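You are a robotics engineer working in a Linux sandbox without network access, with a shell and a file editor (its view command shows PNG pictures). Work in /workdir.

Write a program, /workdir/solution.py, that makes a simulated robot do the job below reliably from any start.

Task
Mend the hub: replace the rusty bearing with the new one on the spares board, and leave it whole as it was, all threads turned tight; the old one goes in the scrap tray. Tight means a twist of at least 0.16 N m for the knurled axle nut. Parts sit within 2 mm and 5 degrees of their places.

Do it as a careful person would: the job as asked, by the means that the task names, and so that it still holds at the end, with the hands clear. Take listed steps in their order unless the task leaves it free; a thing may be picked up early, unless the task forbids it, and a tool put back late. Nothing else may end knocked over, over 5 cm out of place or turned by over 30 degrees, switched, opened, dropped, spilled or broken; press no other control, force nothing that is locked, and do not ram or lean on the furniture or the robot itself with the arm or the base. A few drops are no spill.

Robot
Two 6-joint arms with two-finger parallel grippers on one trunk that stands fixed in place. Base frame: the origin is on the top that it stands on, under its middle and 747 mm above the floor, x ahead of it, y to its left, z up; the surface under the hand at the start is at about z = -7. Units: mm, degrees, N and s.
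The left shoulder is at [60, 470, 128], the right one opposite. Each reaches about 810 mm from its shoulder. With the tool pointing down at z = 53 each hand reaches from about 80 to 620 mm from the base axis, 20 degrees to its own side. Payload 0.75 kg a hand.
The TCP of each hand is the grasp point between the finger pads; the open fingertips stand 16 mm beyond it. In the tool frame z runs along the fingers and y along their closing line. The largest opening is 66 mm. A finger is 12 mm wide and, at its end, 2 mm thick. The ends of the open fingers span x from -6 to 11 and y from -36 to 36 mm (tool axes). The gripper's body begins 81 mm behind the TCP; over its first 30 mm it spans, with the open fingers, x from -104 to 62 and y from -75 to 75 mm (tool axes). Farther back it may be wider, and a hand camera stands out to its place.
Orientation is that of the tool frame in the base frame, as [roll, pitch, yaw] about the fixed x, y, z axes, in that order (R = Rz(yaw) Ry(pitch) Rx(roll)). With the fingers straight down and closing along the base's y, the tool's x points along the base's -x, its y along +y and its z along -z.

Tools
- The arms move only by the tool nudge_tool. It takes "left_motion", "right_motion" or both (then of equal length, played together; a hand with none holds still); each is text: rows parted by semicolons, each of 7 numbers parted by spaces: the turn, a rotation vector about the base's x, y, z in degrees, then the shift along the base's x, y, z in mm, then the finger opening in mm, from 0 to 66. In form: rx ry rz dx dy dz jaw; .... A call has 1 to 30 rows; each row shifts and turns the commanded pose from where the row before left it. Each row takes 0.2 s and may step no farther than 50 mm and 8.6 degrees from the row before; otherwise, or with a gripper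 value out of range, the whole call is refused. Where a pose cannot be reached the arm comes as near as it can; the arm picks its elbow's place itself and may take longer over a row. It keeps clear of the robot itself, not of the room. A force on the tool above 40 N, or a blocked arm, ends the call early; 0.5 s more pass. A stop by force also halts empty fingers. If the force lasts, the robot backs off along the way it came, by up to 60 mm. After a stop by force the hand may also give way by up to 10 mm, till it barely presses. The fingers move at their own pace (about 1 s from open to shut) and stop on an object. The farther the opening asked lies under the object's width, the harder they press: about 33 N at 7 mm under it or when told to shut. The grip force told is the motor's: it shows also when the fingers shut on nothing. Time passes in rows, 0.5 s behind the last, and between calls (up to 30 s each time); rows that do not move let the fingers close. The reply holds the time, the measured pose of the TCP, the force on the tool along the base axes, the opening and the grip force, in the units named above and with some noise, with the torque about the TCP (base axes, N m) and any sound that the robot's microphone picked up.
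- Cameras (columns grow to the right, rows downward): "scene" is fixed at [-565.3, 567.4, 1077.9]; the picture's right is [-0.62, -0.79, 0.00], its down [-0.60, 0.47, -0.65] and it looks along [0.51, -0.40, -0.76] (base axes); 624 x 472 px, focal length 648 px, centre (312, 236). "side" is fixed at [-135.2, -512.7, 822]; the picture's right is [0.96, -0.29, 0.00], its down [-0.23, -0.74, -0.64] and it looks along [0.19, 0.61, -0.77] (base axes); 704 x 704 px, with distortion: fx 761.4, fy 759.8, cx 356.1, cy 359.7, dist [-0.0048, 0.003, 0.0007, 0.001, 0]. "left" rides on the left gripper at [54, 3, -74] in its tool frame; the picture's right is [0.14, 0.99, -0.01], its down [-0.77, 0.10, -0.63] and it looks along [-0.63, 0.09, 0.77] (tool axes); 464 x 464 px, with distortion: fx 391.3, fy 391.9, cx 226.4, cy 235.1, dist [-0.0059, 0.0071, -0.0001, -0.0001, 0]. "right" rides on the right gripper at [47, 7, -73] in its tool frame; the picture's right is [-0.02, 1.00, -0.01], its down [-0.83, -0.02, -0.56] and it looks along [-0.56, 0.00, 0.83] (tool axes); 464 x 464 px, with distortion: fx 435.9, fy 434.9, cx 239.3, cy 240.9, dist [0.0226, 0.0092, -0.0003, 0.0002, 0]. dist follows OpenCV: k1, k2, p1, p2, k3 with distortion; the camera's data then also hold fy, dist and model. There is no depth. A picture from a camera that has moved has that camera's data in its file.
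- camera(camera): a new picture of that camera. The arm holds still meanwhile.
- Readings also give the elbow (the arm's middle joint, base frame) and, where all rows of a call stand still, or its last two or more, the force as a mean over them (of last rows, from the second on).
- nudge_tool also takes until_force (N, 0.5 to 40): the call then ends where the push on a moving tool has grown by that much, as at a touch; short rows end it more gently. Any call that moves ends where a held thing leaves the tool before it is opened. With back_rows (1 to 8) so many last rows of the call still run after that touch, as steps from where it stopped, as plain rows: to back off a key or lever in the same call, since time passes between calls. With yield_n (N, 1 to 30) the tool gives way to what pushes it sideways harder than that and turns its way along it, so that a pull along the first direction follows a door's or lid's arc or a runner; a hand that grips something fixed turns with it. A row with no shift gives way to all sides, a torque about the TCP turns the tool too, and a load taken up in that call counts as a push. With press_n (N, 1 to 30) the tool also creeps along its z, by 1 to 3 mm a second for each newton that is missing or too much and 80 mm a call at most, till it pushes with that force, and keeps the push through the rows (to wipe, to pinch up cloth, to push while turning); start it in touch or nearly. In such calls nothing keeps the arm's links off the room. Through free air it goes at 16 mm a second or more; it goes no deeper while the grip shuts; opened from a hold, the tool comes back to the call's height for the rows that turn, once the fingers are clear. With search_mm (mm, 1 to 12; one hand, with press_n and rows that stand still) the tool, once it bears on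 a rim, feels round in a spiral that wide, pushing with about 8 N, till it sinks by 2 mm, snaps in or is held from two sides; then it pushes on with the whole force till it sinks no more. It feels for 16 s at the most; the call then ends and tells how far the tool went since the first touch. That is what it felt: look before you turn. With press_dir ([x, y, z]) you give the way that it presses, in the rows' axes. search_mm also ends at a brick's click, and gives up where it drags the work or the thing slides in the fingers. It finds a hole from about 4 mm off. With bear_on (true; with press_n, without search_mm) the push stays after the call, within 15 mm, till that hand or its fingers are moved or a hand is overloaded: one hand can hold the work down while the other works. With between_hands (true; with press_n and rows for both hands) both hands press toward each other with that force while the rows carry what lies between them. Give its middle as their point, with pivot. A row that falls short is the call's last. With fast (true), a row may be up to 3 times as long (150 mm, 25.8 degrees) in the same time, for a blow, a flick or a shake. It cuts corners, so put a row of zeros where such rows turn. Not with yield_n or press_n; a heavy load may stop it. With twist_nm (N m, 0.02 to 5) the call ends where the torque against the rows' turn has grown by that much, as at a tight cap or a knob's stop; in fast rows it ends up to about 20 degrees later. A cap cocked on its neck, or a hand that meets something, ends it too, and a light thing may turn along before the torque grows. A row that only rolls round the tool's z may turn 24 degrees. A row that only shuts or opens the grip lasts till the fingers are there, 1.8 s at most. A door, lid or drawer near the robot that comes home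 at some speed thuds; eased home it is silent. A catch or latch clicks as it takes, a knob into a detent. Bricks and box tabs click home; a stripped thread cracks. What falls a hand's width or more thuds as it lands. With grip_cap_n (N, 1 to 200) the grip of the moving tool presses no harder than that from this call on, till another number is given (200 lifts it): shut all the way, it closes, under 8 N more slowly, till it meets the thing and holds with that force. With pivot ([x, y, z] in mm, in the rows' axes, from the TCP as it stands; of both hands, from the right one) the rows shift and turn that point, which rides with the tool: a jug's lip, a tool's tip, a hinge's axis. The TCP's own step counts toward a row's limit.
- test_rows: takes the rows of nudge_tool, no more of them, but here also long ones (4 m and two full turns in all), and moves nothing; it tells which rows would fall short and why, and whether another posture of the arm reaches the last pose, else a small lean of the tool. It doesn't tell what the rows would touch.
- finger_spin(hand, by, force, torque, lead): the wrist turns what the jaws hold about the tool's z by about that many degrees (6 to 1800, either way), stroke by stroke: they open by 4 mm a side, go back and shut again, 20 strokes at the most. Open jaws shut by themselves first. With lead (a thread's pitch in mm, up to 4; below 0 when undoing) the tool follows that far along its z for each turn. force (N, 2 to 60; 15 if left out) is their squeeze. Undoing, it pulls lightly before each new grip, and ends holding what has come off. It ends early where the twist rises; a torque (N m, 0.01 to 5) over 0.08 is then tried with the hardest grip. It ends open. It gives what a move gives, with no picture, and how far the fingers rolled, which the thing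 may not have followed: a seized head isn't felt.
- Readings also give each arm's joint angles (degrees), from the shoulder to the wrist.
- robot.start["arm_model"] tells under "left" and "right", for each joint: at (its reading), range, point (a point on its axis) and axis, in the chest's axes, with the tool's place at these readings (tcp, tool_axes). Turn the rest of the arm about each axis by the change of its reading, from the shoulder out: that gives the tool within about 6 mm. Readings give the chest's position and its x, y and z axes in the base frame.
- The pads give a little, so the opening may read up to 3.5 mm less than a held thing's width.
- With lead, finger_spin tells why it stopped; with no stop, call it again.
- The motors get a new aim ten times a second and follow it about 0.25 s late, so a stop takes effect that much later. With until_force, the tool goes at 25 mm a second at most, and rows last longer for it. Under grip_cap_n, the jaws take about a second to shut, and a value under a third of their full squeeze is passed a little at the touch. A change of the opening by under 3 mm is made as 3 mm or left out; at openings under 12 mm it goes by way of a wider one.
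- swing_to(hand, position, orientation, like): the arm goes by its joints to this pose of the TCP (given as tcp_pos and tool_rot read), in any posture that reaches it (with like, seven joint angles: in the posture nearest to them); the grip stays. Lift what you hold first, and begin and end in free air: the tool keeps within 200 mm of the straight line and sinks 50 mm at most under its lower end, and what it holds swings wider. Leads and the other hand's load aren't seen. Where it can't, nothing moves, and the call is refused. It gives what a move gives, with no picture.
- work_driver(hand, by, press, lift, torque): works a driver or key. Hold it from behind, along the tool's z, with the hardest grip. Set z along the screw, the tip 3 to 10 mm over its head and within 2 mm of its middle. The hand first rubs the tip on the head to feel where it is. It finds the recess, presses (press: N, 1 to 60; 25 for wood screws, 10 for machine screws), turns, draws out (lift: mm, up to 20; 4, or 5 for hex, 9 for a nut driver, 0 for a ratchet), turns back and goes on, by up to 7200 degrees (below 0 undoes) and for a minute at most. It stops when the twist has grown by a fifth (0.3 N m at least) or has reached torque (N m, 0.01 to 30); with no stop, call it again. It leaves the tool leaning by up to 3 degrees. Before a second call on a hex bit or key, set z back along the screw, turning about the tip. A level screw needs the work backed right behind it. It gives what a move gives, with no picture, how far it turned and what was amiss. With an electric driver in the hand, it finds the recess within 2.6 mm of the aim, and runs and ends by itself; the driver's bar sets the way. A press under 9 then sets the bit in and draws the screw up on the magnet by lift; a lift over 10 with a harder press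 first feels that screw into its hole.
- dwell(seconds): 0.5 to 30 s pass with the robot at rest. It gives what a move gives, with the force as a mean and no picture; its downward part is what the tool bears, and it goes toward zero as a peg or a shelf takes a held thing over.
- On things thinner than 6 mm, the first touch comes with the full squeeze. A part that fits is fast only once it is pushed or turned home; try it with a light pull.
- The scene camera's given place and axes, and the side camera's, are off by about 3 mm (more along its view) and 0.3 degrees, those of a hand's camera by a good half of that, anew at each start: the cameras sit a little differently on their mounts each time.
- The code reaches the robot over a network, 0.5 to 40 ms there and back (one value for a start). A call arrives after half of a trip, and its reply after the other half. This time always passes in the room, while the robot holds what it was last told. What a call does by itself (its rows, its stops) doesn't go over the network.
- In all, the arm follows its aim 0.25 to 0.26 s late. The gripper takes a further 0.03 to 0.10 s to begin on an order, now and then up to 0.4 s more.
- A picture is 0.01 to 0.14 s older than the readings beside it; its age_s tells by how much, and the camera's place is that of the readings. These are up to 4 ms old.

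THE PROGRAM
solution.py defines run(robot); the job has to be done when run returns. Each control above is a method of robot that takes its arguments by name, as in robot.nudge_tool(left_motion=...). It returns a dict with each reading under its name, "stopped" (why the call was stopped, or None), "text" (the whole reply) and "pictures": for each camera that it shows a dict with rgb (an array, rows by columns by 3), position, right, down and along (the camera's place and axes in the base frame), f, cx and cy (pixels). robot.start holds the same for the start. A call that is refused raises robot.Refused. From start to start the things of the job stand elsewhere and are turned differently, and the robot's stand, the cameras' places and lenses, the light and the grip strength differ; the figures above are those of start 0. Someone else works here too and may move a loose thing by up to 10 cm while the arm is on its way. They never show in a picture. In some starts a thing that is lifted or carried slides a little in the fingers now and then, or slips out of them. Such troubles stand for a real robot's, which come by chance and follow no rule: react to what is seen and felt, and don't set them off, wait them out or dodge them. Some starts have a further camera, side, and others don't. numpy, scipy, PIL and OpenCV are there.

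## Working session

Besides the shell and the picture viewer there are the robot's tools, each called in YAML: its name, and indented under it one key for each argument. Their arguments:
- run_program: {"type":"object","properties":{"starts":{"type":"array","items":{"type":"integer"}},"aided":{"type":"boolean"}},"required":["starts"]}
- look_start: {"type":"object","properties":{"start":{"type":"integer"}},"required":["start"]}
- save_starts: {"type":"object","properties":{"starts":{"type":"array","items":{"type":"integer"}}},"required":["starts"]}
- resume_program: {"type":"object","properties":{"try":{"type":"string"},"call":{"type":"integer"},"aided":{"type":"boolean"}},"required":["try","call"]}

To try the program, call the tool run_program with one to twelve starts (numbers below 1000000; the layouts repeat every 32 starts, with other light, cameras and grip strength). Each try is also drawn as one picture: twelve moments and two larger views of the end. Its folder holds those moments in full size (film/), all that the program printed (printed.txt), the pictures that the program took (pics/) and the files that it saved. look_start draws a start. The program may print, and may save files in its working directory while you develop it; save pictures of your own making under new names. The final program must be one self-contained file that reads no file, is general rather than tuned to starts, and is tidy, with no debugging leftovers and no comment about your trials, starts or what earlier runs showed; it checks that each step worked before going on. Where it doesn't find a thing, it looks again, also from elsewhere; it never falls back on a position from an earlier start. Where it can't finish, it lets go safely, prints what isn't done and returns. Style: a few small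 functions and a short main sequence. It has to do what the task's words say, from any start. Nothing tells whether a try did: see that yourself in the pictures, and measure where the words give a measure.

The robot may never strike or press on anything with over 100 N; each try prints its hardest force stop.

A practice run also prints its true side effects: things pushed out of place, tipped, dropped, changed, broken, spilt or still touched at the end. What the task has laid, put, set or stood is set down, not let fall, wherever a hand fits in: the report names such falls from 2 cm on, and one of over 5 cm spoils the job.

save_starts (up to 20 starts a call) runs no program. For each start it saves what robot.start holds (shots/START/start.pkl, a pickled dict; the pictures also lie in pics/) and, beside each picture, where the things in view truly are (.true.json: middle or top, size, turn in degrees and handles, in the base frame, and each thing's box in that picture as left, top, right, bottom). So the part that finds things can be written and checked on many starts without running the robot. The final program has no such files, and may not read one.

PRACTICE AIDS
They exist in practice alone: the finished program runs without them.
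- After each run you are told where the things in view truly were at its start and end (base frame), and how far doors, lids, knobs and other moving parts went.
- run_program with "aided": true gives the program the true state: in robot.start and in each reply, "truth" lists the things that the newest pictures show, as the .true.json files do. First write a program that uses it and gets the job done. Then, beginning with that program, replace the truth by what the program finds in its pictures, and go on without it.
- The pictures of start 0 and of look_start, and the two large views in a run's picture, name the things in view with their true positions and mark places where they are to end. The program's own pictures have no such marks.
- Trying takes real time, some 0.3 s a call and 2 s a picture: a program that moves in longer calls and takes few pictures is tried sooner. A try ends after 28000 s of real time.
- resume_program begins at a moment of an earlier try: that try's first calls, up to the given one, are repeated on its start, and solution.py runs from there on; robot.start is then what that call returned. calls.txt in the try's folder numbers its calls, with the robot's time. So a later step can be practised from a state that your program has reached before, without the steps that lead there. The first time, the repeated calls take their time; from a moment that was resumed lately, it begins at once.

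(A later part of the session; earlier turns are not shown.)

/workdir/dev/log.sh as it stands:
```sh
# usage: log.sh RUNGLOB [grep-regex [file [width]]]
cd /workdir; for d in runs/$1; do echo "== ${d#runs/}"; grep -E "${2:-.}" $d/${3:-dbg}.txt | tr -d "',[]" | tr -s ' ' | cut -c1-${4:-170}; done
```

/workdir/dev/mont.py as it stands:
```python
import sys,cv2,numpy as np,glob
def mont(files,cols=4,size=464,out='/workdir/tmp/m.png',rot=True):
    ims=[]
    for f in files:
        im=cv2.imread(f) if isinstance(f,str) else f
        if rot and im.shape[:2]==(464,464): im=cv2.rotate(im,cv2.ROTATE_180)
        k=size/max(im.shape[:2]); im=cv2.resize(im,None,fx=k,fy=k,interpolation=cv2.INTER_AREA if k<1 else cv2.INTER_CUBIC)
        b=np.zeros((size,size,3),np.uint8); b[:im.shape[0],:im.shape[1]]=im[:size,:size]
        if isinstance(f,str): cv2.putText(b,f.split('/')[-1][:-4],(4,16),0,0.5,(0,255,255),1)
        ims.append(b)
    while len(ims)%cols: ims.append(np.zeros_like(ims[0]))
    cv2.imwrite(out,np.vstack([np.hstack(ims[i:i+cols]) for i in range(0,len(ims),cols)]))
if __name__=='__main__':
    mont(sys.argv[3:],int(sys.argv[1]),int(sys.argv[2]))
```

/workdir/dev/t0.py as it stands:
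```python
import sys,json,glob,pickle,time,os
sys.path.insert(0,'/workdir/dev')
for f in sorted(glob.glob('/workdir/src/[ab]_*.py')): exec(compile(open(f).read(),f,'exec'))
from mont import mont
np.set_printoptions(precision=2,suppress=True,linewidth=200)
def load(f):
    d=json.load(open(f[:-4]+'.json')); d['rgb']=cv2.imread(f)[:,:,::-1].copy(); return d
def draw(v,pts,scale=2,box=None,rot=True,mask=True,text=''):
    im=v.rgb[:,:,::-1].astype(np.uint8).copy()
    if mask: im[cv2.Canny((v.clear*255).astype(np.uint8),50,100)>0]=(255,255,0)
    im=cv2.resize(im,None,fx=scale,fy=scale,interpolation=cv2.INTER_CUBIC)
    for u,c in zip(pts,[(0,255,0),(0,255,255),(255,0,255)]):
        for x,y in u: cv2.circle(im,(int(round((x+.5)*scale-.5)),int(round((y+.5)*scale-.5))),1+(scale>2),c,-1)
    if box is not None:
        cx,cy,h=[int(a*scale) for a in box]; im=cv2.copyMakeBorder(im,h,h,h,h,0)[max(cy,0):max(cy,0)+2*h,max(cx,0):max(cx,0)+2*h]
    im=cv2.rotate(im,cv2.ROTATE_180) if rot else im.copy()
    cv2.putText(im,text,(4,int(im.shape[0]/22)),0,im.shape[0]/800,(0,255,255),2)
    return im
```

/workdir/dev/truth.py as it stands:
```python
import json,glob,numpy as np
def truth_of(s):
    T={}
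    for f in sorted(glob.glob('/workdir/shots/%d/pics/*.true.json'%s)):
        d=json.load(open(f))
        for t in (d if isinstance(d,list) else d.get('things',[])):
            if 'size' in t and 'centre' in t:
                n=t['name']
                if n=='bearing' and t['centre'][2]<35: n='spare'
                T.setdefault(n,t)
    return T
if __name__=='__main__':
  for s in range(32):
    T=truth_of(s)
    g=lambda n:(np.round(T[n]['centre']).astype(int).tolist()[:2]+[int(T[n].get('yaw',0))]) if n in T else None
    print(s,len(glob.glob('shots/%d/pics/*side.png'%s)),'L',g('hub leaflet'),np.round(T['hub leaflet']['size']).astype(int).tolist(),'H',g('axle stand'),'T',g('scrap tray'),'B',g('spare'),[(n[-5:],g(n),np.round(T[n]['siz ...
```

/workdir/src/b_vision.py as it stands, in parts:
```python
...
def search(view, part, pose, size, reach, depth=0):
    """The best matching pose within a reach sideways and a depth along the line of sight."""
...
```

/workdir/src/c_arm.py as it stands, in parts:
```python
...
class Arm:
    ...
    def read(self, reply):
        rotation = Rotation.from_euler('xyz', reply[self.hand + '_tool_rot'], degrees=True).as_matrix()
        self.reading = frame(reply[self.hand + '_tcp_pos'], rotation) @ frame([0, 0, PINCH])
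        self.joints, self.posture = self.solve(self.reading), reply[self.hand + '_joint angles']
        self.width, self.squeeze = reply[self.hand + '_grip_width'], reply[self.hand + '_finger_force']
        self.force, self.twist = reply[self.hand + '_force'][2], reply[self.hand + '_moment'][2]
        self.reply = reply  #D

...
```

```bash
cd /workdir && cat src/g_hub.py src/y_debug.py src/z_main.py
```

```text
# ---------------------------------------------------------------- work on the axle

STROKE = 160                # the wrist turns the nut from this angle to its opposite
TIGHT = 0.16                # N m
BEARING_FELT = 122.6        # height of the fingertips on an upper bearing that is home


def lift_clear(bench, arm):
    """Draw the load up and off the axle."""
    rise = bench.on_axle(AXLE.height)[2] - (arm.pose @ arm.hold)[2, 3]
    level = frame(arm.pose[:3, 3], arm.target[:3, :3])
    if arm.creep(raised(level, rise + 6), stride=6, force=6) > 4:
        raise Trouble(f'the {arm.load.name} sticks on the axle')
    arm.move(raised(level, rise + 30))
    if not holds(bench, arm, arm.load):
        raise Trouble(f'the {arm.load.name} has slipped from the fingers')


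def grip_on_axle(bench, part, leans):
    """Grip the topmost part on the axle."""
    arm = bench.worker
    find_hub(bench)
    rest = frame(bench.on_axle(part.seat))
    over = (AXLE.height - part.seat - part.height) * bench.size
    pose = bench.posture(arm, grips(bench, arm, part, rest, leans), [AXLE], part.width + 18, over + 50)
    bench.travel(arm, withdrawn(pose, over + 50) @ frame([leans[0], 0, 0]))
    if not sees_hub(bench, arm.view()):
        raise Trouble('the hub is no longer where it was')
    moved = frame(bench.on_axle(part.seat) - rest[:3, 3])
    grasp(bench, arm, part, moved @ rest, moved @ pose, over)


def hold_shell(bench):
    """Let the helper take hold of the shell's barrel from the side and bear down on it."""
    arm = bench.helper
    find_hub(bench)
    place = bench.on_axle(BARREL)
    poses = (pointing(place, arm.heading(place) + swing, lean) for swing in SWINGS[:7] for lean in (70, 64))
    pose = bench.posture(arm, poses, [AXLE], 66, 0)
    arm.jaw = 66
    bench.travel(arm, withdrawn(pose, 60))
    seen = spot_hub(bench, arm.view(), bench.hub, 25, (5, 5, 5, 1))
    if seen is None:
        raise Trouble('the hub is no longer where it was')
    note(' helper sees', seen - bench.hub, np.degrees(arm.joints))  #D
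    arm.busy = True
    arm.move(frame(seen - bench.hub) @ pose, 4)
    arm.grip(15)
    note(' helper holds', arm.width, gap(arm.pose, frame(seen - bench.hub) @ pose)[:3], truth('stand'))  #D
    if abs(arm.width - 29 * bench.size) > 4:
        raise Trouble('the fingers missed the hub shell')
    while arm.force < 19 and arm.pull > -28:
        arm.pull -= 4
        arm.play([], rest=2)
        note('  bear', arm.pull, gap(arm.pose, arm.target)[:3], arm.reply[arm.hand + '_force'], truth('stand'), level=2)  #D


def release_shell(arm):
    arm.grip(66)
    arm.move(withdrawn(arm.target, 60))
    arm.busy = False


def twist_out(arm):
    """Twist the gripped bearing to and fro under a growing pull till it comes out of the shell."""
    gripped, angle = arm.pose, np.degrees(arm.goal[5])
    for stroke in range(22):
        arm.pull = 5 + 0.7 * stroke
        arm.roll(angle + 8 * (-1) ** stroke, rise=0.5, step=3)
        note('  pull', arm.pull, gap(arm.pose, gripped)[:3], arm.force, arm.twist, arm.width, truth('rusty', 'shell'), level=2)  #D
        if arm.pose[2, 3] > gripped[2, 3] + 6.5:
            return arm.relax()
    raise Trouble(f'the {arm.load.name} sticks in the shell')


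def take_off(bench, part):
    """Take the topmost part off the axle."""
    if part is NUT:
        unscrew(bench)
    else:
        if part.seat == UPPER_SEAT:
            hold_shell(bench)
        grip_on_axle(bench, part, (30, 25, 38) if part.seat == LOWER_SEAT else (0,))
        if bench.helper.busy:
            twist_out(bench.worker)
        lift_clear(bench, bench.worker)
    bench.stack.remove(part)
    if bench.helper.busy:
        release_shell(bench.helper)


def over_axle(bench, part):
    """Bring a part over the axle's end, looking at both on the way; gives the tool pose at which they touch."""
    arm = bench.worker
    fetch(bench, part, arm)
    find_hub(bench)
    rest = bench.posture(arm, carries(arm, bench.on_axle(part.seat)), [AXLE], part.width + 14, 100) @ arm.hold
    rest[:3, 3] = bench.on_axle(AXLE.height - part.bore)
    arm.move(raised(rest @ inv(arm.hold), part.bore * bench.size + 14), 12)
    check_load(bench, arm)
    if arm.creep(raised(rest @ inv(arm.hold), 7), stride=8) > 2:
        raise Trouble(f'the {part.name} does not go over the axle')
    return rest @ inv(arm.hold)


def enter(bench, pose, caught):
    """Try the load on the axle's end, each time where it is then likeliest to fit, till it has caught."""
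    arm, spots = bench.worker, lattice((3.5, 3.5, 0), 0.25)
    belief = np.exp(-norm(spots, axis=1) / 0.6)
    near = np.exp(-(norm(spots[:, None] - spots, axis=2) / 0.8) ** 2)
    for attempt in range(7):
        aim = frame(spots[(near @ belief).argmax()]) @ pose
        if attempt:
            arm.move(raised(aim, 10))
        left = arm.creep(raised(aim, -4))
        note(' enter', arm.load.name, attempt, 'left %.1f' % left, (inv(pose) @ arm.pose)[:2, 3])  #D
        tried = gap(arm.pose, pose)[:3] * [1, 1, 0]
        if caught(left):
            return
        belief *= 0.1 + ramp(norm(spots - tried, axis=1), 0.5, 1.3)
    raise Trouble(f'the {arm.load.name} does not go on the axle')


def slide_on(bench, part):
    """Slide a part down the axle to its seat."""
    arm = bench.worker
    pose = over_axle(bench, part)
    enter(bench, pose, lambda left: left < 1)
    depth = min((AXLE.height - part.seat - part.bore) * bench.size + 2, PALM + part.pinch)
    pose[:2, 3] = (pose[:2, 3] + arm.pose[:2, 3]) / 2
    left = arm.creep(raised(pose, -depth), stride=6, force=6)
    note(' slid', part.name, 'left %.1f' % left, 'high %.1f' % ((arm.pose @ arm.hold)[2, 3] - part.seat * bench.size))  #D
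    if left > 9:
        raise Trouble(f'the {part.name} sticks on the axle')
    bench.stack.append(part)
    let_go(arm, max(bench.on_axle(AXLE.height)[2] - arm.pose[2, 3], 0) + 25)


def press_home(bench):
    """Press on the upper bearing with the fingertips till it is felt to be down on its seat."""
    arm = bench.worker
    pose = touch(bench, BEARING_FELT, 23)
    note(' before press', arm.pose[2, 3] - pose[2, 3])  #D
    for force in range(4, 52, 4):
        arm.pull = -force
        arm.play([], rest=2)
        high = arm.pose[2, 3] - pose[2, 3]
        note('  press', arm.pull, arm.force, round(high, 2), level=2)  #D
        if arm.force > (32 if high > 0.5 else 22):
            break
    note(' after press', high, arm.force)  #D
    arm.relax()
    arm.move(raised(pose, 55))
    if high > 1.4:
        raise Trouble('the upper bearing does not go home')


def grip_nut(bench, angle):
    """Grip the nut lightly with the wrist at an angle; gives its height above its seat."""
    arm = bench.worker
    arm.trim = np.zeros(6)
    arm.roll(angle, rise=13)
    arm.anchor()
    view = arm.view()
    high = height_on_axle(bench, view, NUT, 14) if sees_hub(bench, view) else None
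    if high is None:
        raise Trouble('the nut is not seen on the axle')
    rest = raised(frame(bench.on_axle(NUT.seat)), high)
    if arm.creep(frame(apply(rest, [0, 0, NUT.pinch]), arm.target[:3, :3]), stride=4) > 3:
        raise Trouble('the fingers do not get round the nut')
    arm.grip(NUT.width * bench.size - 4.5)
    if not holds(bench, arm, NUT):
        raise Trouble('the fingers missed the nut')
    arm.hold = inv(arm.pose) @ rest
    note(' nut %.1f' % high, bench.hub[:2], arm.hold[:3, 3], arm.width, arm.squeeze, truth('nut', 'stand'), level=2)  #D
    return high


def approach_nut(bench):
    arm = bench.worker
    find_hub(bench)
    place = bench.on_axle(AXLE.height) + [0, 0, 20]
    arm.jaw = NUT.width * bench.size + 20
    arm.move(pointing(place, arm.heading(place)))


def nut_is_free(bench):
    """Whether the gripped nut follows a light pull."""
    arm = bench.worker
    left = arm.creep(raised(frame(arm.pose[:3, 3], arm.target[:3, :3]), 4), force=3)
    note(' pull left %.1f' % left, level=2)  #D
    arm.relax()
    return left < 1.5


def unscrew(bench):
    """Turn the nut off the axle, stroke by stroke."""
    arm = bench.worker
    approach_nut(bench)
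    for stroke in range(12):
        high = grip_nut(bench, STROKE)
        if stroke == 0:
            arm.grip(arm.jaw - 6)
            arm.roll(STROKE - 40, step=6)
            arm.grip(arm.jaw + 6)
        arm.roll(-STROKE, rise=PITCH)
        if high > (AXLE.height - NUT.seat) * bench.size - 2 * PITCH and nut_is_free(bench):
            arm.load = NUT
            arm.grip(arm.jaw - 6)
            return arm.move(raised(arm.target, 30))
        arm.grip(arm.width + 20)
    raise Trouble('the nut does not come off')


def tighten(arm):
    """Turn the gripped nut on in small steps; tells whether several of them needed more than the twist asked."""
    arm.grip(0)
    excess = 0
    for angle in np.arange(np.degrees(arm.goal[5]) + 2, STROKE + 8, 2)[:25]:
        arm.roll(angle, step=1, rest=2)
        excess = max(excess + arm.twist - TIGHT, 0)
        note('  tighten %.0f lag %.2f' % (angle, np.degrees(arm.goal[5] + arm.trim[5] - arm.joints[5])), arm.twist, [t['yaw'] for t in TRUTH['now'] if 'axle' in t['name']], level=2)  #D
        if excess > 0.3:
            return True
    return False


def start_nut(bench, nut):
    """Set the nut on the axle's end and give it a first turn, so that it holds against a light pull."""
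    arm = bench.worker

    def caught(_):
        angle = np.degrees(arm.goal[5])
        arm.roll(STROKE, rise=-1, step=16)
        if not nut_is_free(bench):
            return True
        arm.roll(angle, rise=4)
        return False

    enter(bench, over_axle(bench, nut), caught)
    bench.stack.append(nut)
    let_go(arm, 35)


def screw_down(bench):
    """Turn the nut down stroke by stroke till it is tight, and see that it is on its seat."""
    arm = bench.worker
    approach_nut(bench)
    for _ in range(12):
        high = grip_nut(bench, -STROKE)
        turned = arm.roll(STROKE, rise=-min(PITCH, high), step=22 if high > 2.5 * PITCH else 7, twist_nm=0.1)
        tight = not turned and tighten(arm)
        arm.grip(arm.width + 20)
        if tight:
            break
    arm.move(raised(arm.target, 35))
    high = height_on_axle(bench, find_hub(bench), NUT, 14)
    note(' nut end', high)  #D
    if not tight or high is None or high > 1.8:
        raise Trouble('the nut is not tight on its seat')


import pickle, sys, time, traceback  #D
np.set_printoptions(precision=2, suppress=True, linewidth=400)  #D
_files = {1: open('dbg.txt', 'w'), 2: open('all.txt', 'w')}; TRUTH = {}; STATE = dict(t=0, n=0, p=0, shown=[])  #D
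def note(*a, level=1):  #D
    for k in range(level, 3): print('%d/%.0f' % (STATE['n'], STATE['t']), *a, file=_files[k], flush=True)  #D
def heard(arm, reply):  #D
    odd = [l for l in reply['text'].split('\n') if not l.startswith(('left_', 'right_', 'chest', 'time_s')) and 'joints allow' not in l and 'stops so far' not in l]  #D
    if odd: note('  !', arm.hand, odd, arm.pose[:3, 3], reply[arm.hand + '_force'])  #D
def truth(*names):  #D
    return [(t['name'][:7], *[round(v) for v in t['centre']], t['tilt']) for t in TRUTH.get('now', []) if 'tilt' in t and any(n in t['name'] for n in names)]  #D
def shown(view, part, pose, size, tag, **more):  #D
    score = match(view, part, pose, size)[0]  #D
    STATE['shown'].append(dict(n=view.lens['n'], cam=view.pose, clear=np.packbits(view.clear > 0), part=vars(part).copy(), pose=pose, size=size, tag=tag, score=score, truth=TRUTH.get('now'), **more))  #D
    pickle.dump(STATE['shown'], open('shown.pkl', 'wb'))  #D
    note('  see', tag, part.name, pose[:3, 3], np.degrees(pose[:2, 2]).round(1), round(float(score), 2), *['%s %s' % (k, np.round(v, 2)) for k, v in more.items() if k[-1] != '_'], 'p%d' % view.lens['n'], level=2)  #D
class Spy:  #D
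    def __init__(self, robot):  #D
        self._r, self.start, self.Refused = robot, robot.start, robot.Refused; TRUTH['now'] = robot.start.get('truth', [])  #D
    def __getattr__(self, name):  #D
        def call(**k):  #D
            o = getattr(self._r, name)(**k); STATE['n'] += 1; STATE['t'] = o.get('time_s', STATE['t'])  #D
            if 'truth' in o: TRUTH['now'] = o['truth']  #D
            for p in o.get('pictures', {}).values(): p['n'] = STATE['p']; STATE['p'] += 1  #D
            return o  #D
        return call  #D
RESUME = None  #D
def keep(bench, steps):  #D
    names = {id(v): k for k, v in globals().items() if isinstance(v, (Part, type, type(keep))) and k not in ('Rotation',)}  #D
    class P(pickle.Pickler):  #D
        def persistent_id(self, o): return 'robot' if o is bench.robot else names.get(id(o))  #D
    with open('state%d.pkl' % STATE['n'], 'wb') as f: P(f).dump((bench, steps, STATE['n'], list(bench.robot.start['pictures'])))  #D
def restore(robot):  #D
    class U(pickle.Unpickler):  #D
        def persistent_load(self, k): return robot if k == 'robot' else globals()[k]  #D
    import io, zlib  #D
    bench, steps, STATE['n'], cams = U(io.BytesIO(zlib.decompress(min(RESUME, key=lambda r: abs(r[0] - robot.start['time_s']))[1]))).load(); robot.start = dict(pictures=cams)  #D
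    if 'experiment' in globals(): steps = experiment(bench, steps)  #D
    return bench, steps  #D
# ---------------------------------------------------------------- the job

VEERS = (0, 15, -15, 0, 30, -30)


def survey(bench):
    """See from afar where the things are, and choose the arm that works on the hub."""
    views = []
    for _ in range(2):
        views += bench.overview()
        bench.leaflet = find_leaflet(2 * views + [arm.view() for arm in bench.arms])
        for arm in bench.arms:
            bench.rest(arm)
    for part in (TRAY, BEARING):
        bench.loose.update({part: frame(place) for place in sightings(views, part, 4)[:1]})
    for place in sightings(views, SHELL, SHELL.seat):
        bench.hub, bench.worker, bench.helper = place, bench.nearest(place), bench.other(bench.nearest(place))
        with suppress(Trouble):
            calibrate(bench, bench.worker)
            note('size %.3f' % bench.size, [round(t['size'][2] / 148, 3) for t in TRUTH['now'] if t['name'] == 'axle stand'], 'leaflet', [apply(inv(bench.leaflet), t['centre'])[:2] - [97, 0] for t in TRUTH['now'] if t['name'] == 'hub leaflet'])  #D
            return
    raise Trouble('the hub is not to be seen')


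def calibrate_helper(bench):
    """Bring the helper's calibration in line with the worker's, by way of the hub that both see."""
    find_hub(bench)
    before = bench.hub
    calibrate(bench, bench.helper)
    find_hub(bench)
    if norm(bench.hub - before) > 5:
        raise Trouble('the hub has been moved')


def inspect_bearings(bench):
    """See whether the upper bearing has rust or a clean blue seal; gives the steps that follow from that."""
    view, pose = find_hub(bench), frame(bench.on_axle(UPPER_SEAT))
    blue, rust = (colour_match(view, part, pose, bench.size, np.zeros((1, 3)))[0] for part in (BEARING, RUSTY))
    note(' colours', blue, rust)  #D
    if abs(blue - rust) < 0.15:
        raise Trouble('it is not to be seen which bearing is rusty')
    if blue > rust:
        below, rusty, above = [], replace(RUSTY, seat=LOWER_SEAT), [SPACER, SHELL.joined([BEARING])]
    else:
        below, rusty, above = [SPACER, SHELL], RUSTY, []
    spare = replace(BEARING, name='new bearing', seat=rusty.seat)
    bench.stack = [*below, rusty, *above]
    bench.loose = {spare if part is BEARING else part: pose for part, pose in bench.loose.items()}
    return [(remove, part) for part in [*reversed(above), rusty]] + [(mount, part) for part in [spare, *above]]


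def remove(bench, part):
    """Take a part off the axle and put it aside, or in the tray if it is rusty."""
    if part in bench.stack:
        take_off(bench, part)
    (scrap if part.colour == 'rust' else park)(bench, part)


def mount(bench, part):
    """Put a part on the axle, and see that it is on its seat."""
    if part not in bench.stack:
        (start_nut if part is NUT else slide_on)(bench, part)
    if part is NUT:
        screw_down(bench)
    elif part.seat + part.height == CAP.seat:
        press_home(bench)
    high = height_on_axle(bench, find_hub(bench), part, 14)
    note(' mounted', part.name, high, truth(part.name[-4:], 'stand'))  #D
    if high is None or high > 2:
        raise Trouble(f'the {part.name} is not on its seat')


def trace_lost(bench, part, place):
    """Note whether a part that left the fingers at a place has come to lie on the axle or on the table."""
    bench.stack = [each for each in bench.stack if each is not part] + [part]
    if norm((place - bench.hub)[:2]) < 25:
        view = look(bench, bench.worker, bench.on_axle(AXLE.height), 50)
        if sees_hub(bench, view, 30) and height_on_axle(bench, view, part, 14) is not None:
            return
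    bench.loose[bench.stack.pop()] = frame(place * [1, 1, 0])


def recover(bench):
    """After trouble, bring the arms into free air; a part that is caught on the axle is left there."""
    lost = []
    for arm in bench.arms:
        arm.wake()
    for arm in (bench.worker, bench.helper):
        below = bench.hub is not None and norm((arm.pose[:3, 3] - bench.hub)[:2]) < 25
        below = below * max(AXLE.height * bench.size - (arm.pose @ (arm.hold if arm.load else frame()))[2, 3], 0)
        if arm.load and (below > arm.load.bore * bench.size + 3 or not holds(bench, arm, arm.load)):
            lost.append((arm.load, arm.pose[:3, 3]))
            arm.load = None
        if arm.busy:
            release_shell(arm)
        elif below or arm.pose[2, 3] < 100:
            arm.grip(arm.jaw if arm.load else arm.width + 14)
            arm.move(raised(arm.target, below + 40))
        arm.wake()
    for part, place in lost:
        trace_lost(bench, part, place)


def persist(bench, step, *details):
    """Do a step; after trouble, recover and try it again with the hands turned another way."""
    for veer in VEERS:
        bench.worker.veer = bench.helper.veer = veer
        note('STEP', step.__name__, *[getattr(d, 'name', '') for d in details], truth('stand', *[d.name[-5:] for d in details if hasattr(d, 'name')]))  #D
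        try:
            return step(bench, *details)
        except Trouble:
            note('TROUBLE', traceback.format_exc().split('Trouble: ')[-1].split('NoRoom: ')[-1].strip(), '|', ' '.join('%s:%d' % (f.name, f.lineno) for f in traceback.extract_tb(sys.exc_info()[2])[1:]))  #D
            if veer == VEERS[-1]:
                raise
        with suppress(Trouble):
            recover(bench)


def withdraw(bench):
    """Set down whatever is still held, and take the hands out of the way."""
    with suppress(Trouble):
        recover(bench)
    for arm in bench.arms:
        with suppress(Trouble):
            if arm.load:
                put_aside(bench, arm, arm)
            if not arm.busy:
                bench.rest(arm)


def run(robot):
    robot = Spy(robot)  #D
    bench = Bench(robot) if not RESUME else None  #D
    bench = Bench(robot)  #R
    steps = [(survey,), (calibrate_helper,), (gauge_fingers,),
             (remove, NUT), (remove, CAP), (inspect_bearings,), (mount, CAP), (mount, NUT)]
    if RESUME: bench, steps = restore(robot)  #D
    try:
        while steps:
            keep(bench, steps)  #D
            steps[:1] = persist(bench, *steps[0]) or []
        print('The hub is mended, and the rusty bearing is in the scrap tray.')
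    except Trouble as trouble:
        undone = [' '.join([step.__name__, *(part.name for part in parts)]) for step, *parts in steps]
        print(f'Stopped because {trouble}. Not done: {", ".join(undone)}.')
    except Exception: note(traceback.format_exc()[-1200:]); print('CRASH'); return  #D
    withdraw(bench)
    bench.overview(); note('END', truth('stand', 'bear', 'shell', 'cap', 'nut', 'spacer'))  #D
```

```bash
cd /workdir && bash dev/log.sh '045_start5' '' dbg 260 | head -70; ls runs/045_start5 | head -40; cat dev/ov.py
```

```text
== 045_start5
2/2 STEP survey (axle st 147 40 75 0)
32/42 size 1.009 1.034 leaflet array( 0.95 10.19)
32/42 STEP calibrate_helper (axle st 147 40 75 0)
60/98 STEP gauge_fingers (axle st 147 40 75 0)
84/123 gauge -0.3749387031778184 47.0
85/125 STEP remove axle nut (axle st 147 40 75 0) (knurled 147 40 147 0)
216/288 set axle nut 235.53 147.89 -2.94
219/293 STEP remove dust cap (axle st 161 49 75 0) (dust ca 161 49 132 0)
268/347 set dust cap -68.13 155.84 -0.94
271/352 STEP inspect_bearings (axle st 161 49 75 0)
274/356 colours 0.78125 0.01774344
274/356 STEP remove hub shell (axle st 161 49 75 0) (hub she 161 49 87 0)
317/406 ! left heard: thud stopped in row 13 (left hand): the held thing left the tool; the commanded pose is now the measured one 247.18 184.1 192.07 1.5 -2.3 2.1
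317/406 TROUBLE the left arm was stopped on its way | remove:1435 park:1063 put_aside:1040 set_down:1005 travel:660 play:433
321/409 STEP remove hub shell (axle st 161 49 75 0) (hub she 191 285 26 90)
414/746 TROUBLE the hub shell is not to be seen | remove:1435 park:1062 fetch:1053 find:809
418/754 STEP remove hub shell (axle st 161 49 75 0) (hub she 191 285 26 90)
479/995 travel left -69.25 471.86 196.17 164. -25. 115. 11. 101. -152. room -104 ends 17 55
508/1089 TROUBLE the hub shell is not to be seen | remove:1435 park:1062 fetch:1053 find:809
512/1097 STEP remove hub shell (axle st 161 49 75 0) (hub she 191 285 26 90)
609/1462 TROUBLE the hub shell is not to be seen | remove:1435 park:1062 fetch:1053 find:809
613/1470 STEP remove hub shell (axle st 161 49 75 0) (hub she 191 285 26 90)
712/1838 TROUBLE the hub shell is not to be seen | remove:1435 park:1062 fetch:1053 find:809
716/1846 STEP remove hub shell (axle st 161 49 75 0) (hub she 191 285 26 90)
815/2199 TROUBLE the hub shell is not to be seen | remove:1435 park:1062 fetch:1053 find:809
824/2214 END (axle st 161 49 75 0) (bearing 12 -276 3 0) (spacer 161 49 87 0) (hub she 191 285 26 90) (dust ca -68 159 5 0) (knurled 237 147 5 0) (rusty b 161 49 53 0)
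all.txt
calls.txt
dbg.txt
film
film.png
pics
printed.txt
shown.pkl
solution.py
state2.pkl
state219.pkl
state271.pkl
state274.pkl
state32.pkl
state60.pkl
state85.pkl
# usage: ov.py RUNGLOB filter-expr [cols size]
__name__='x'; exec(open('/workdir/dev/t9.py').read())
ims=[]; full=os.environ.get('FULL')
for d in sorted(glob.glob('/workdir/runs/'+sys.argv[1])):
    for s in looks(d):
        if not eval(sys.argv[2],dict(s,name=s['part']['name'],np=np)): continue
        v=view_of(s); part=Part(**s['part']); pts,_=outline(v,part,s['pose'],s['size']); u=v.project(apply(s['pose'],pts))
        c=np.clip((u.min(0)+u.max(0))/2,0,463); h=min(232,max((u.max(0)-u.min(0)).max()*.62,40))
        if full: c,h=(232,232),232
        ims.append(draw(v,[u],max(1,int(300/h)),(*c,h),text='%s p%d %s %.2f'%(d.split('start')[1],s['n'],s['tag'],s['score'])))
print(len(ims)); mont(ims[:int(os.environ.get('N',36))],int(sys.argv[3]) if len(sys.argv)>3 else 5,int(sys.argv[4]) if len(sys.argv)>4 else 280,rot=False)
```

```bash
cd /workdir && grep -n "see loose" runs/045_start5/all.txt | head -40 | cut -c1-220; cat dev/t26.py; cat dev/t27.py
```

```text
136:324/411   see loose hub shell [326.73 172.73 -20.  ] [-0.1 -0. ] 0.01 scores [0. 0. 0.] p39
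138:327/419   see loose hub shell [163.83 263.1   29.79] [44.  36.7] 0.53 scores [0.   0.   0.49] p40
141:334/439   see loose hub shell [164.61 265.23  25.08] [45.9 34.3] 0.54 scores [0.  0.  0.5] p43
143:337/454   see loose hub shell [345.72  29.01 -11.29] [-0.1 -0. ] 0.03 scores [0. 0. 0.] p44
145:340/464   see loose hub shell [165.49 264.71  25.6 ] [45.9 34.3] 0.5 scores [0.17 0.17 0.46] p45
147:343/480   see loose hub shell [144.63 249.27  47.08] [57.3 -1.8] 0.05 scores [0.   0.   0.01] p46
149:346/492   see loose hub shell [163.97 265.16  25.59] [45.9 34.3] 0.55 scores [0.27 0.27 0.51] p47
152:351/513   see loose hub shell [278.72 -88.77  49.22] [ 51.9 -24.2] 0.13 scores [0.   0.   0.09] p48
155:356/532   see loose hub shell [195.83 263.64  24.59] [30.8 48.1] 0.08 scores [0.   0.   0.04] p49
158:361/548   see loose hub shell [  23.99 -127.79   21.43] [0. 0.] 0.0 scores [0. 0. 0.] p50
161:366/564   see loose hub shell [215.28 304.54  24.57] [-46.  -34.2] 0.24 scores [0.07 0.07 0.2 ] p51
163:370/586   see loose hub shell [-109.34   20.65   15.93] [ 0. -0.] 0.0 scores [0. 0. 0.] p52
165:373/596   see loose hub shell [116.98 236.53  22.1 ] [43.1 37.7] 0.08 scores [0.   0.   0.04] p53
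168:378/615   see loose hub shell [-103.62 -127.6    19.93] [0. 0.] 0.0 scores [0. 0. 0.] p54
171:383/633   see loose hub shell [157.99 313.19  55.97] [-42.5 -38.4] 0.23 scores [0.06 0.06 0.19] p55
174:388/656   see loose hub shell [ 316.28 -107.59  -19.42] [0.1 0.2] 0.11 scores [0. 0. 0.] p56
176:391/666   see loose hub shell [  23.82 -257.79   21.59] [0. 0.] 0.0 scores [0. 0. 0.] p57
178:394/673   see loose hub shell [-103.29 -257.74   19.64] [0. 0.] 0.0 scores [0. 0. 0.] p58
180:397/683   see loose hub shell [ 315.17 -113.38  -20.2 ] [ 0.2 -0.1] 0.04 scores [0. 0. 0.] p59
182:400/694   see loose hub shell [  30.78 -382.71   14.61] [-0.   0.1] 0.0 scores [0. 0. 0.] p60
184:403/703   see loose hub shell [-104.57 -369.28   14.73] [0.  0.1] 0.0 scores [0. 0. 0.] p61
186:407/719   see loose hub shell [ 143.96 -510.75   23.3 ] [0. 0.] 0.0 scores [0. 0. 0.] p62
188:410/729   see loose hub shell [  29.77 -514.     16.84] [0. 0.] 0.0 scores [0. 0. 0.] p63
190:414/746   see loose hub shell [-121.75 -500.42   16.96] [0. 0.] 0.0 scores [0. 0. 0.] p64
195:423/765   see loose hub shell [321.5  178.01  -9.72] [-0.   0.1] 0.01 scores [0. 0. 0.] p65
197:426/774   see loose hub shell [216.17 302.18  26.14] [-45.8 -34.4] 0.46 scores [0.   0.   0.42] p66
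200:433/797   see loose hub shell [214.96 303.32  25.14] [-45.9 -34.2] 0.48 scores [0.13 0.13 0.44] p69
202:436/814   see loose hub shell [289.86  35.64  50.29] [54.9 14.5] 0.05 scores [0.   0.   0.01] p70
204:439/824   see loose hub shell [216.63 302.72  25.33] [-46.  -34.2] 0.44 scores [0.08 0.08 0.4 ] p71
206:442/840   see loose hub shell [170.46 234.57  20.7 ] [-0.2  0. ] 0.0 scores [0. 0. 0.] p72
208:445/852   see loose hub shell [162.79 264.38  25.01] [45.9 34.2] 0.46 scores [0.11 0.11 0.42] p73
211:450/876   see loose hub shell [ 323.44 -103.25  -32.13] [-0.1  0. ] 0.16 scores [0. 0. 0.] p74
214:455/892   see loose hub shell [163.73 265.21  26.36] [47.4 31.5] 0.34 scores [0.  0.  0.3] p75
217:460/913   see loose hub shell [  18.68 -125.7    23.39] [0. 0.] 0.0 scores [0. 0. 0.] p76
220:465/930   see loose hub shell [163.62 266.45  27.39] [46. 34.] 0.23 scores [0.08 0.08 0.19] p77
222:469/952   see loose hub shell [-103.91   19.4    12.49] [-0.  0.] 0.0 scores [0. 0. 0.] p78
224:472/963   see loose hub shell [156.1  254.33  45.64] [-52.2  23.6] 0.05 scores [0.   0.   0.01] p79
227:477/984   see loose hub shell [-108.76 -127.69   22.52] [0. 0.] 0.0 scores [0. 0. 0.] p80
231:482/1001   see loose hub shell [ 275.44 -103.56   26.06] [57.2  0.5] 0.11 scores [0.   0.   0.07] p81
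233:485/1015   see loose hub shell [ 275.99 -130.59  -11.3 ] [-0.  0.] 0.0 scores [0. 0. 0.] p82
__name__='x'; exec(open('/workdir/dev/t9.py').read()); exec(open('/workdir/dev/sim.py').read())
ims=[]
def shown(v,part,pose,size,tag,scores):
    global OUT; OUT=pose,scores
for d in sorted(glob.glob('/workdir/runs/'+sys.argv[1])):
    n=int(d.split('start')[1]); b=state(sorted(glob.glob(d+'/state*.pkl'),key=len)[-1],n%32); out=[]
    for s in looks(d):
        if s['tag']!='loose' or not eval(sys.argv[2],dict(s,name=s['part']['name'])): continue
        v=view_of(s); part=Part(**s['part']); t=time.time(); ok=sees(b,v,part,frame(s['pose'][:3,3]*[1,1,0]+[8,-8,0]),60); pose,sc=OUT
        tilt=np.degrees(np.arccos(pose[2,2])); out.append('%s%d'%(part.name[0],100*max(sc))+('/%d'%tilt if tilt>3 else ''))
        if tilt>12 and ok or os.environ.get("ALL"):
            pts,_=outline(v,part,pose,s['size']); u=v.project(apply(pose,pts)); c=np.clip((u.min(0)+u.max(0))/2,0,463); h=min(232,max((u.max(0)-u.min(0)).max()*.62,40))
            ims.append(draw(v,[u],max(1,int(300/h)),(*c,h),text='%d p%d %.2f z%d'%(n,s['n'],max(sc),pose[2,3])))
    print(n,*out,'%.1fs'%(time.time()-t))
mont(ims[:32],8,170,rot=False)
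__name__='x'; exec(open('/workdir/dev/t9.py').read()); exec(open('/workdir/dev/sim.py').read())
d='/workdir/runs/040_start5'; b=state(sorted(glob.glob(d+'/state*.pkl'),key=len)[-1],5); ims=[]
for s in looks(d):
    if s['tag']=='loose' and s['n'] in (90,97,118,120):
        v=view_of(s); part=Part(**s['part']); R=[]
        for p in tipped(b,part,np.array([17.,172,0]),90,18):
            sc,q=spot_loose(b,v,part,p,12); z=np.zeros((1,3)); R.append((sc,q,edge_match(v,part,q,b.size,z)[0],colour_match(v,part,q,b.size,z)[0]))
        for sc,q,e,c in sorted(R,key=lambda r:-r[2])[:4]:
            pts,_=outline(v,part,q,s['size']); u=v.project(apply(q,pts)); cc=np.clip((u.min(0)+u.max(0))/2,0,463); h=min(232,max((u.max(0)-u.min(0)).max()*.62,40))
            ims.append(draw(v,[u],max(1,int(300/h)),(*cc,h),text='%.2f e%.2f c%.2f z%d'%(sc,e,c,q[2,3])))
print([t for t in s['truth'] if 'rust' in t['name']])
mont(ims,8,170,rot=False)
```

```bash
cd /workdir && python3 dev/ov.py '045_start5' 'tag=="loose" and n in (40,43,45,47,66,69,71,73,51,55)' 5 300; grep -n "nut " runs/045_start5/all.txt | head -30 | cut -c1-200
```

```text
10
68:85/125 STEP remove axle nut [('axle st', 147, 40, 75, 0), ('knurled', 147, 40, 147, 0)]
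72:92/133   see axle axle nut [149.5   39.96 138.87] [-0. -0.] 0.65 lift 0.59 p24
74:105/146  nut 0.6 [149.44  39.95] [0.67 0.05 5.46] 26.0 19.0 [('axle st', 147, 40, 75, 0), ('knurled', 147, 40, 147, 0)]
76:116/162   see axle axle nut [151.4   41.18 140.26] [0. 0.] 0.71 lift 1.97 p25
78:122/168  nut 2.0 [151.35  41.15] [ 0.28 -0.1   6.79] 26.0 20.7 [('axle st', 149, 41, 75, 0), ('knurled', 149, 41, 149, 0)]
80:128/179   see axle axle nut [152.81  42.1  142.22] [-0. -0.] 0.69 lift 3.93 p26
82:134/185  nut 3.9 [152.7   42.09] [-0.05  0.55  6.23] 26.0 21.6 [('axle st', 151, 42, 75, 0), ('knurled', 151, 42, 150, 0)]
84:140/196   see axle axle nut [154.2   42.84 143.55] [-0.  0.] 0.68 lift 5.26 p27
86:147/203  nut 5.3 [154.18  42.82] [-0.33  0.02  5.97] 25.8 21.2 [('axle st', 152, 43, 75, 0), ('knurled', 152, 43, 152, 0)]
88:153/213   see axle axle nut [156.87  44.45 145.52] [-0. -0.] 0.66 lift 7.24 p28
90:162/221  nut 7.2 [156.85  44.43] [0.1  0.13 4.43] 26.0 20.6 [('axle st', 155, 45, 75, 0), ('knurled', 155, 45, 154, 0)]
94:175/237   see axle axle nut [159.09  45.71 146.53] [ 0. -0.] 0.69 lift 8.25 p29
96:181/244  nut 8.2 [159.07  45.76] [0.8  0.22 4.4 ] 26.0 21.2 [('axle st', 157, 46, 75, 0), ('knurled', 157, 46, 155, 0)]
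100:194/267   see hand axle nut [236.1  149.18  49.8 ] [0.4 0.7] 0.67 scores [0.67 0.58 0.38 0.39] slid [-0.15 -0.7   0.26 -0.38 -0.32  0.01] free [-0.4  -0.6   0.65 -0.65 -0.67  0.01] p30
103:216/288  set axle nut [235.53 147.89  -2.94]
```

View /workdir/tmp/m.png

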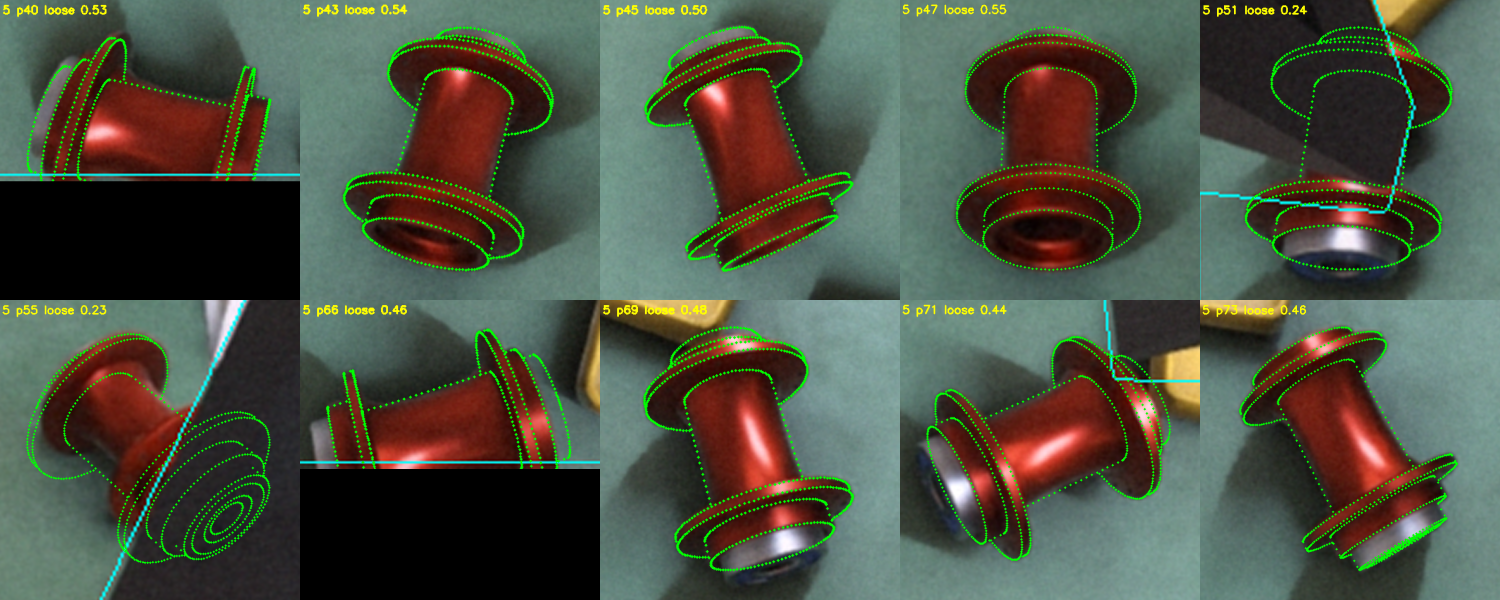

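```bash
cd /workdir && cat > dev/t28.py <<'E'
import re,glob,sys,numpy as np
for d in sorted(glob.glob('/workdir/runs/'+sys.argv[1])):
    L=open(d+'/all.txt').read().split('\n'); out=[]; last=None
    sz=[l for l in L if ' size ' in l]
    for l in L:
        if 'STEP' in l and 'nut' in l: out.append('|'); last=None
        m=re.search(r"  nut (-?[\d.]+) \[(.*?)\] \[(.*?)\]",l)
        if m:
            p=np.array(m[2].split(),float)
            if last is not None: out.append('%.1f,%.1f'%tuple(p-last))
            last=p
    print(d.split('/')[-1], ' '.join(sz[0].split()[2:4]) if sz else '', [l.split()[2][:5] for l in L if ' gauge ' in l], *out)
E
python3 dev/t28.py '04[045]_*'; cat dev/build.py; ls dev
```

```text
040_start10 1.048 [1.054] ['3.299'] | 0.1,0.2 -0.7,0.4 0.1,-0.3 -0.3,-0.2 0.1,-0.4 | 0.2,0.0 0.0,0.0 -0.2,-0.2 0.1,-0.1 -0.0,0.9 -0.5,-1.2
040_start17 0.947 [0.953] ['5.646'] | -0.1,-0.3 -1.4,-0.8 0.1,-0.1
040_start22 0.982 [0.98] ['1.463'] | -0.1,-0.9 -0.2,0.0 0.0,0.3 0.5,0.5 0.4,0.1 |
040_start24 0.990 [1.0] ['1.868'] | 0.2,-0.8 -0.3,0.1 0.3,-0.0 -0.2,0.0 -0.2,0.2 0.0,-0.2 | 0.1,0.1 -0.0,-0.2 0.0,-0.2 -0.1,0.1 0.2,-0.4 0.1,0.3
040_start25 0.971 [0.986] ['1.231'] | 0.0,-0.1 0.0,-0.2 -0.4,0.3 0.3,0.1 -2.1,-3.9 -0.2,-0.3 | | -0.2,-0.6 -0.1,0.1 0.5,0.7 -0.5,-0.9 0.1,-0.3
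040_start27 0.926 [0.946] ['-0.25'] | 1.1,0.7 1.4,0.6 2.9,1.6 0.5,0.1 0.1,0.3 0.1,-0.1 0.3,-0.1
040_start4 1.077 [1.081] ['1.779'] | -0.0,-0.5 0.0,0.3 0.2,-0.2 0.1,0.6 0.1,-0.5 | -1.0,0.0 -0.1,-0.3 0.2,-0.0 -1.8,-2.5 -0.6,-0.9 0.2,0.3 -0.2,-1.0 |
040_start5 1.014 [1.034] ['0.000'] | 0.2,-0.0 3.3,1.6 1.0,0.9 0.2,0.0 1.8,0.9
040_start7 0.972 [0.986] ['0.124'] | 0.2,0.4 -0.4,-0.2 2.2,2.3 -0.3,0.4 0.0,-0.3
040_start8 1.051 [1.054] ['1.285'] | 0.2,-0.3 -0.3,0.1 0.2,0.0 0.1,0.0 0.1,-0.3 | -0.0,0.0 0.1,0.0 0.0,-0.2 0.1,0.1 -0.0,-0.0 0.3,0.1 -0.3,-0.1
044_start49 0.942 [0.953] ['1.063'] | -0.1,-0.0 0.0,-0.5 -0.2,0.5 | -0.3,0.1 0.0,-0.0 -0.1,0.1 0.3,-0.2 -0.1,-0.1
045_start25 0.972 [0.986] ['1.296'] | 0.1,-0.1 -0.2,-0.1 0.3,-0.0 0.1,0.1 -0.2,-0.1 0.1,-0.1 | 0.0,-0.0 0.1,0.0 -0.3,0.1 0.2,-0.3 -0.1,0.0 0.3,-0.2
045_start39 0.983 [0.986] ['1.176'] | -0.3,0.1 0.2,0.0 -0.3,-0.1 1.7,1.3 0.3,-0.3 | 0.1,0.4 -0.2,-0.3 -0.1,-0.0 0.2,0.2 -0.0,0.1
045_start41 1.050 [1.061] ['-0.29'] | -0.3,0.4 0.1,0.2 0.3,0.2 4.0,2.7 | 0.0,-0.1 0.2,-0.0 -0.1,0.3 -0.2,-0.2 0.4,-0.0
045_start45 1.023 [1.027] ['-0.68'] | 0.1,-0.1 0.3,-0.1 -0.1,0.0 -0.2,0.5 | -0.1,0.4 0.4,0.6 -0.3,-0.4 -0.1,-0.2 -0.0,-0.0
045_start5 1.009 [1.034] ['-0.37'] | 1.9,1.2 1.3,0.9 1.5,0.7 2.7,1.6 2.2,1.3
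045_start54 0.965 [0.98] ['3.171'] | -0.2,-0.5 0.1,-0.1 -0.3,0.2 -0.6,-0.3 0.2,-0.2 | -0.3,-0.2 0.2,-0.0 -0.0,-0.0 0.0,-0.1 0.1,-0.1 0.0,-0.3
045_start55 0.998 [1.014] ['-0.46'] | 2.0,0.9 0.2,0.1 1.2,0.6 0.7,0.4 0.2,0.1 0.3,0.3 | 0.1,0.3 -0.0,0.1 -0.2,-0.0 0.0,-0.0 0.1,0.1 -0.1,-0.2
045_start59 0.936 [0.946] ['-0.97'] | -0.0,0.3 -0.0,0.1 -0.1,0.1 0.4,-0.0 0.5,0.4 -0.4,-0.1 0.5,0.4 | -0.1,-0.1 -0.1,0.3 -0.2,0.3 0.2,-0.3 -0.0,0.1 0.1,0.0 -0.2,0.1
045_start61 0.958 [0.966] ['2.257'] | 0.1,-0.7 0.2,0.1 -0.3,-0.1 -0.2,0.1 | -0.2,-0.5 -0.0,0.1 0.0,-0.1 -0.1,-0.1 0.1,0.1 -0.1,0.1
# usage: build.py [STATE.pkl [EXTRA.py]] | build.py final
import sys,glob,zlib,re,py_compile
L=''.join(open(f).read() for f in sorted(glob.glob('/workdir/src/*.py'))).split('\n')
if sys.argv[1:]==['final']:
    s=re.sub(r'\n{4,}','\n\n\n','\n'.join(l[:-4] if l.endswith('  #R') else l for l in L if not l.endswith('#D')))
else:
    s='\n'.join(l for l in L if not l.endswith('#R'))
    if sys.argv[1:] and sys.argv[1]!='-':
        R=[]
        for a in sys.argv[1].split(','):
            d,n=a.split(':'); d='/workdir/runs/'+d
            t=[float(l.split()[1]) for l in open(d+'/calls.txt') if l.split()[0]==n][0]
            R.append((t,zlib.compress(open(d+'/state%s.pkl'%n,'rb').read())))
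        s+='RESUME = %r\n'%R
    if sys.argv[2:]: s+=open(sys.argv[2]).read()
open('/workdir/solution.py','w').write(s); py_compile.compile('/workdir/solution.py',doraise=True)
all25.sh
arm0.py
base.py
build.py
build.sh
e1.py
e10.py
e11.py
e12.py
e13.py
e14.py
e15.py
e16.py
e17.py
e18.py
e19.py
e2.py
e20.py
e3.py
e4.py
e5.py
e6.py
e7.py
e8.py
e9.py
ed.py
kin.py
last.sh
log.sh
m1.py
m2.py
m3.py
mont.py
ov.py
sim.py
t0.py
t10.py
t11.py
t12.py
t13.py
t14.py
t15.py
t16.py
t17.py
t18.py
t19.py
t20.py
t21.py
t22.py
t23.py
t24.py
t25.py
t26.py
t27.py
t28.py
t5.py
t6.py
t7.py
t8.py
t9.py
truth.py
util1.py
vis0.py
```

```bash
cd /workdir && cp -r src tmp/src_045 && cat dev/ed.py && cat dev/sim.py | head -60 && cat dev/t9.py
```

```text
import glob
def _f(f): return glob.glob('/workdir/src/%s_*.py'%f)[0] if len(f)==1 else f
def sub(f,a,b):
    f=_f(f); s=open(f).read(); assert s.count(a)==1,(f,a,s.count(a)); open(f,'w').write(s.replace(a,b,1))
def between(f,a,b,new):
    f=_f(f); s=open(f).read(); i=s.index(a); j=s.index(b,i) if b else len(s); open(f,'w').write(s[:i]+new+s[j:])
import sys,glob,pickle,time,os
sys.path.insert(0,'/workdir/dev')
for f in sorted(glob.glob('/workdir/src/[a-w]_*.py')): exec(compile(open(f).read(),f,'exec'))
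from truth import truth_of
from mont import mont
np.set_printoptions(precision=1,suppress=True,linewidth=200)
def note(*a,**k): pass
shown=heard=note
class Fake:
    def __init__(s,n): s.start=pickle.load(open('/workdir/shots/%d/start.pkl'%n,'rb'))
    def camera(s,camera): return s.start
    Refused=KeyError
    def swing_to(s,**k): return s.start
def why(b,arm,path,obs,jaw):
    r=[b.clearance(arm,[j],obs,jaw,10) for j in path]; k=int(np.argmin(r)); j=path[k]; balls=arm.spheres(j,jaw)
    apart=norm(balls[:,None,:3]-obs[:,:3],axis=2)-balls[:,3:]-obs[:,3]; i,o=np.unravel_index(apart.argmin(),apart.shape)
    x,y,z=apply(inv(b.leaflet),balls[:,:3]).T
    lf=np.max([0.9*(LEAFLET_LEAN*z-x)-8,x-LEAFLET_DEPTH,abs(y)-LEAFLET_WIDTH/2-20,z-LEAFLET_HEIGHT-5],axis=0)-balls[:,3]
    print('    why',arm.hand,'%d/%d'%(k,len(path)),round(r[k]),np.degrees(j).round(),arm.pose_at(j)[:3,3].round(),'ball',i,obs[o].round(),round(apart.min()),'wrist',round(norm(balls[7,:2]-arm.shoulder[:2])-110),'wall',round(abs(arm.shoulder[1])+108-(abs(balls[:,1])+balls[:,3]).max()),'leaf',round(lf.min()),np.round(r).astype(int))
def state(path,n=0):
    class U(pickle.Unpickler):
        def persistent_load(s,k): return Fake(n) if k=='robot' else globals().get(k,k)
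    return U(open(path,'rb')).load()[0]
exec(open('/workdir/dev/t0.py').read())
def looks(d):
    fs=[f for f in sorted(glob.glob(d+'/pics/*.png'),key=lambda f:int(os.path.basename(f).split('_')[0])) if '/000_' not in f]
    if not os.path.exists(d+'/shown.pkl'): return
    first=min(int(os.path.basename(f)[5:-4]) for f in glob.glob(d+'/state*.pkl')) if glob.glob(d+'/state*.pkl') else 0
    if first>2 and 'camera' in open(d+'/calls.txt').readlines()[first-1]: fs=fs[1:]
    for s in pickle.load(open(d+'/shown.pkl','rb')):
        s['file']=fs[s['n']]; yield s
def view_of(s):
    v=View(load(s['file']),s['cam']); v.clear=np.unpackbits(s['clear'])[:v.clear.size].reshape(v.clear.shape).astype(np.float32); return v
if __name__=='__main__':
  for d in sorted(glob.glob('runs/025*')):
    for hand in ('left','right'):
        H=[];B=[]
        for s in looks(d):
            if hand not in s['file']: continue
            v=view_of(s); p=circle(26,57,40); eye=apply(inv(s['pose']),v.pose[:3,3]); p=p[p[:,:2]@eye[:2]>0]
            u=v.project(apply(s['pose'],p*s['size']))[None]; ok=v.sample(v.clear,u)[0]>.9
            H.append(np.array([v.sample(h,u)[0][ok] for h in v.hues]).T); B.append([np.median(h[v.clear>0]) for h in v.hues])
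        H=np.vstack(H); print(d[9:],hand,np.percentile(H,[10,50,90],axis=0).T.ravel(),np.percentile(H[:,1]/H[:,0],[10,50]),np.median(B,0))
```

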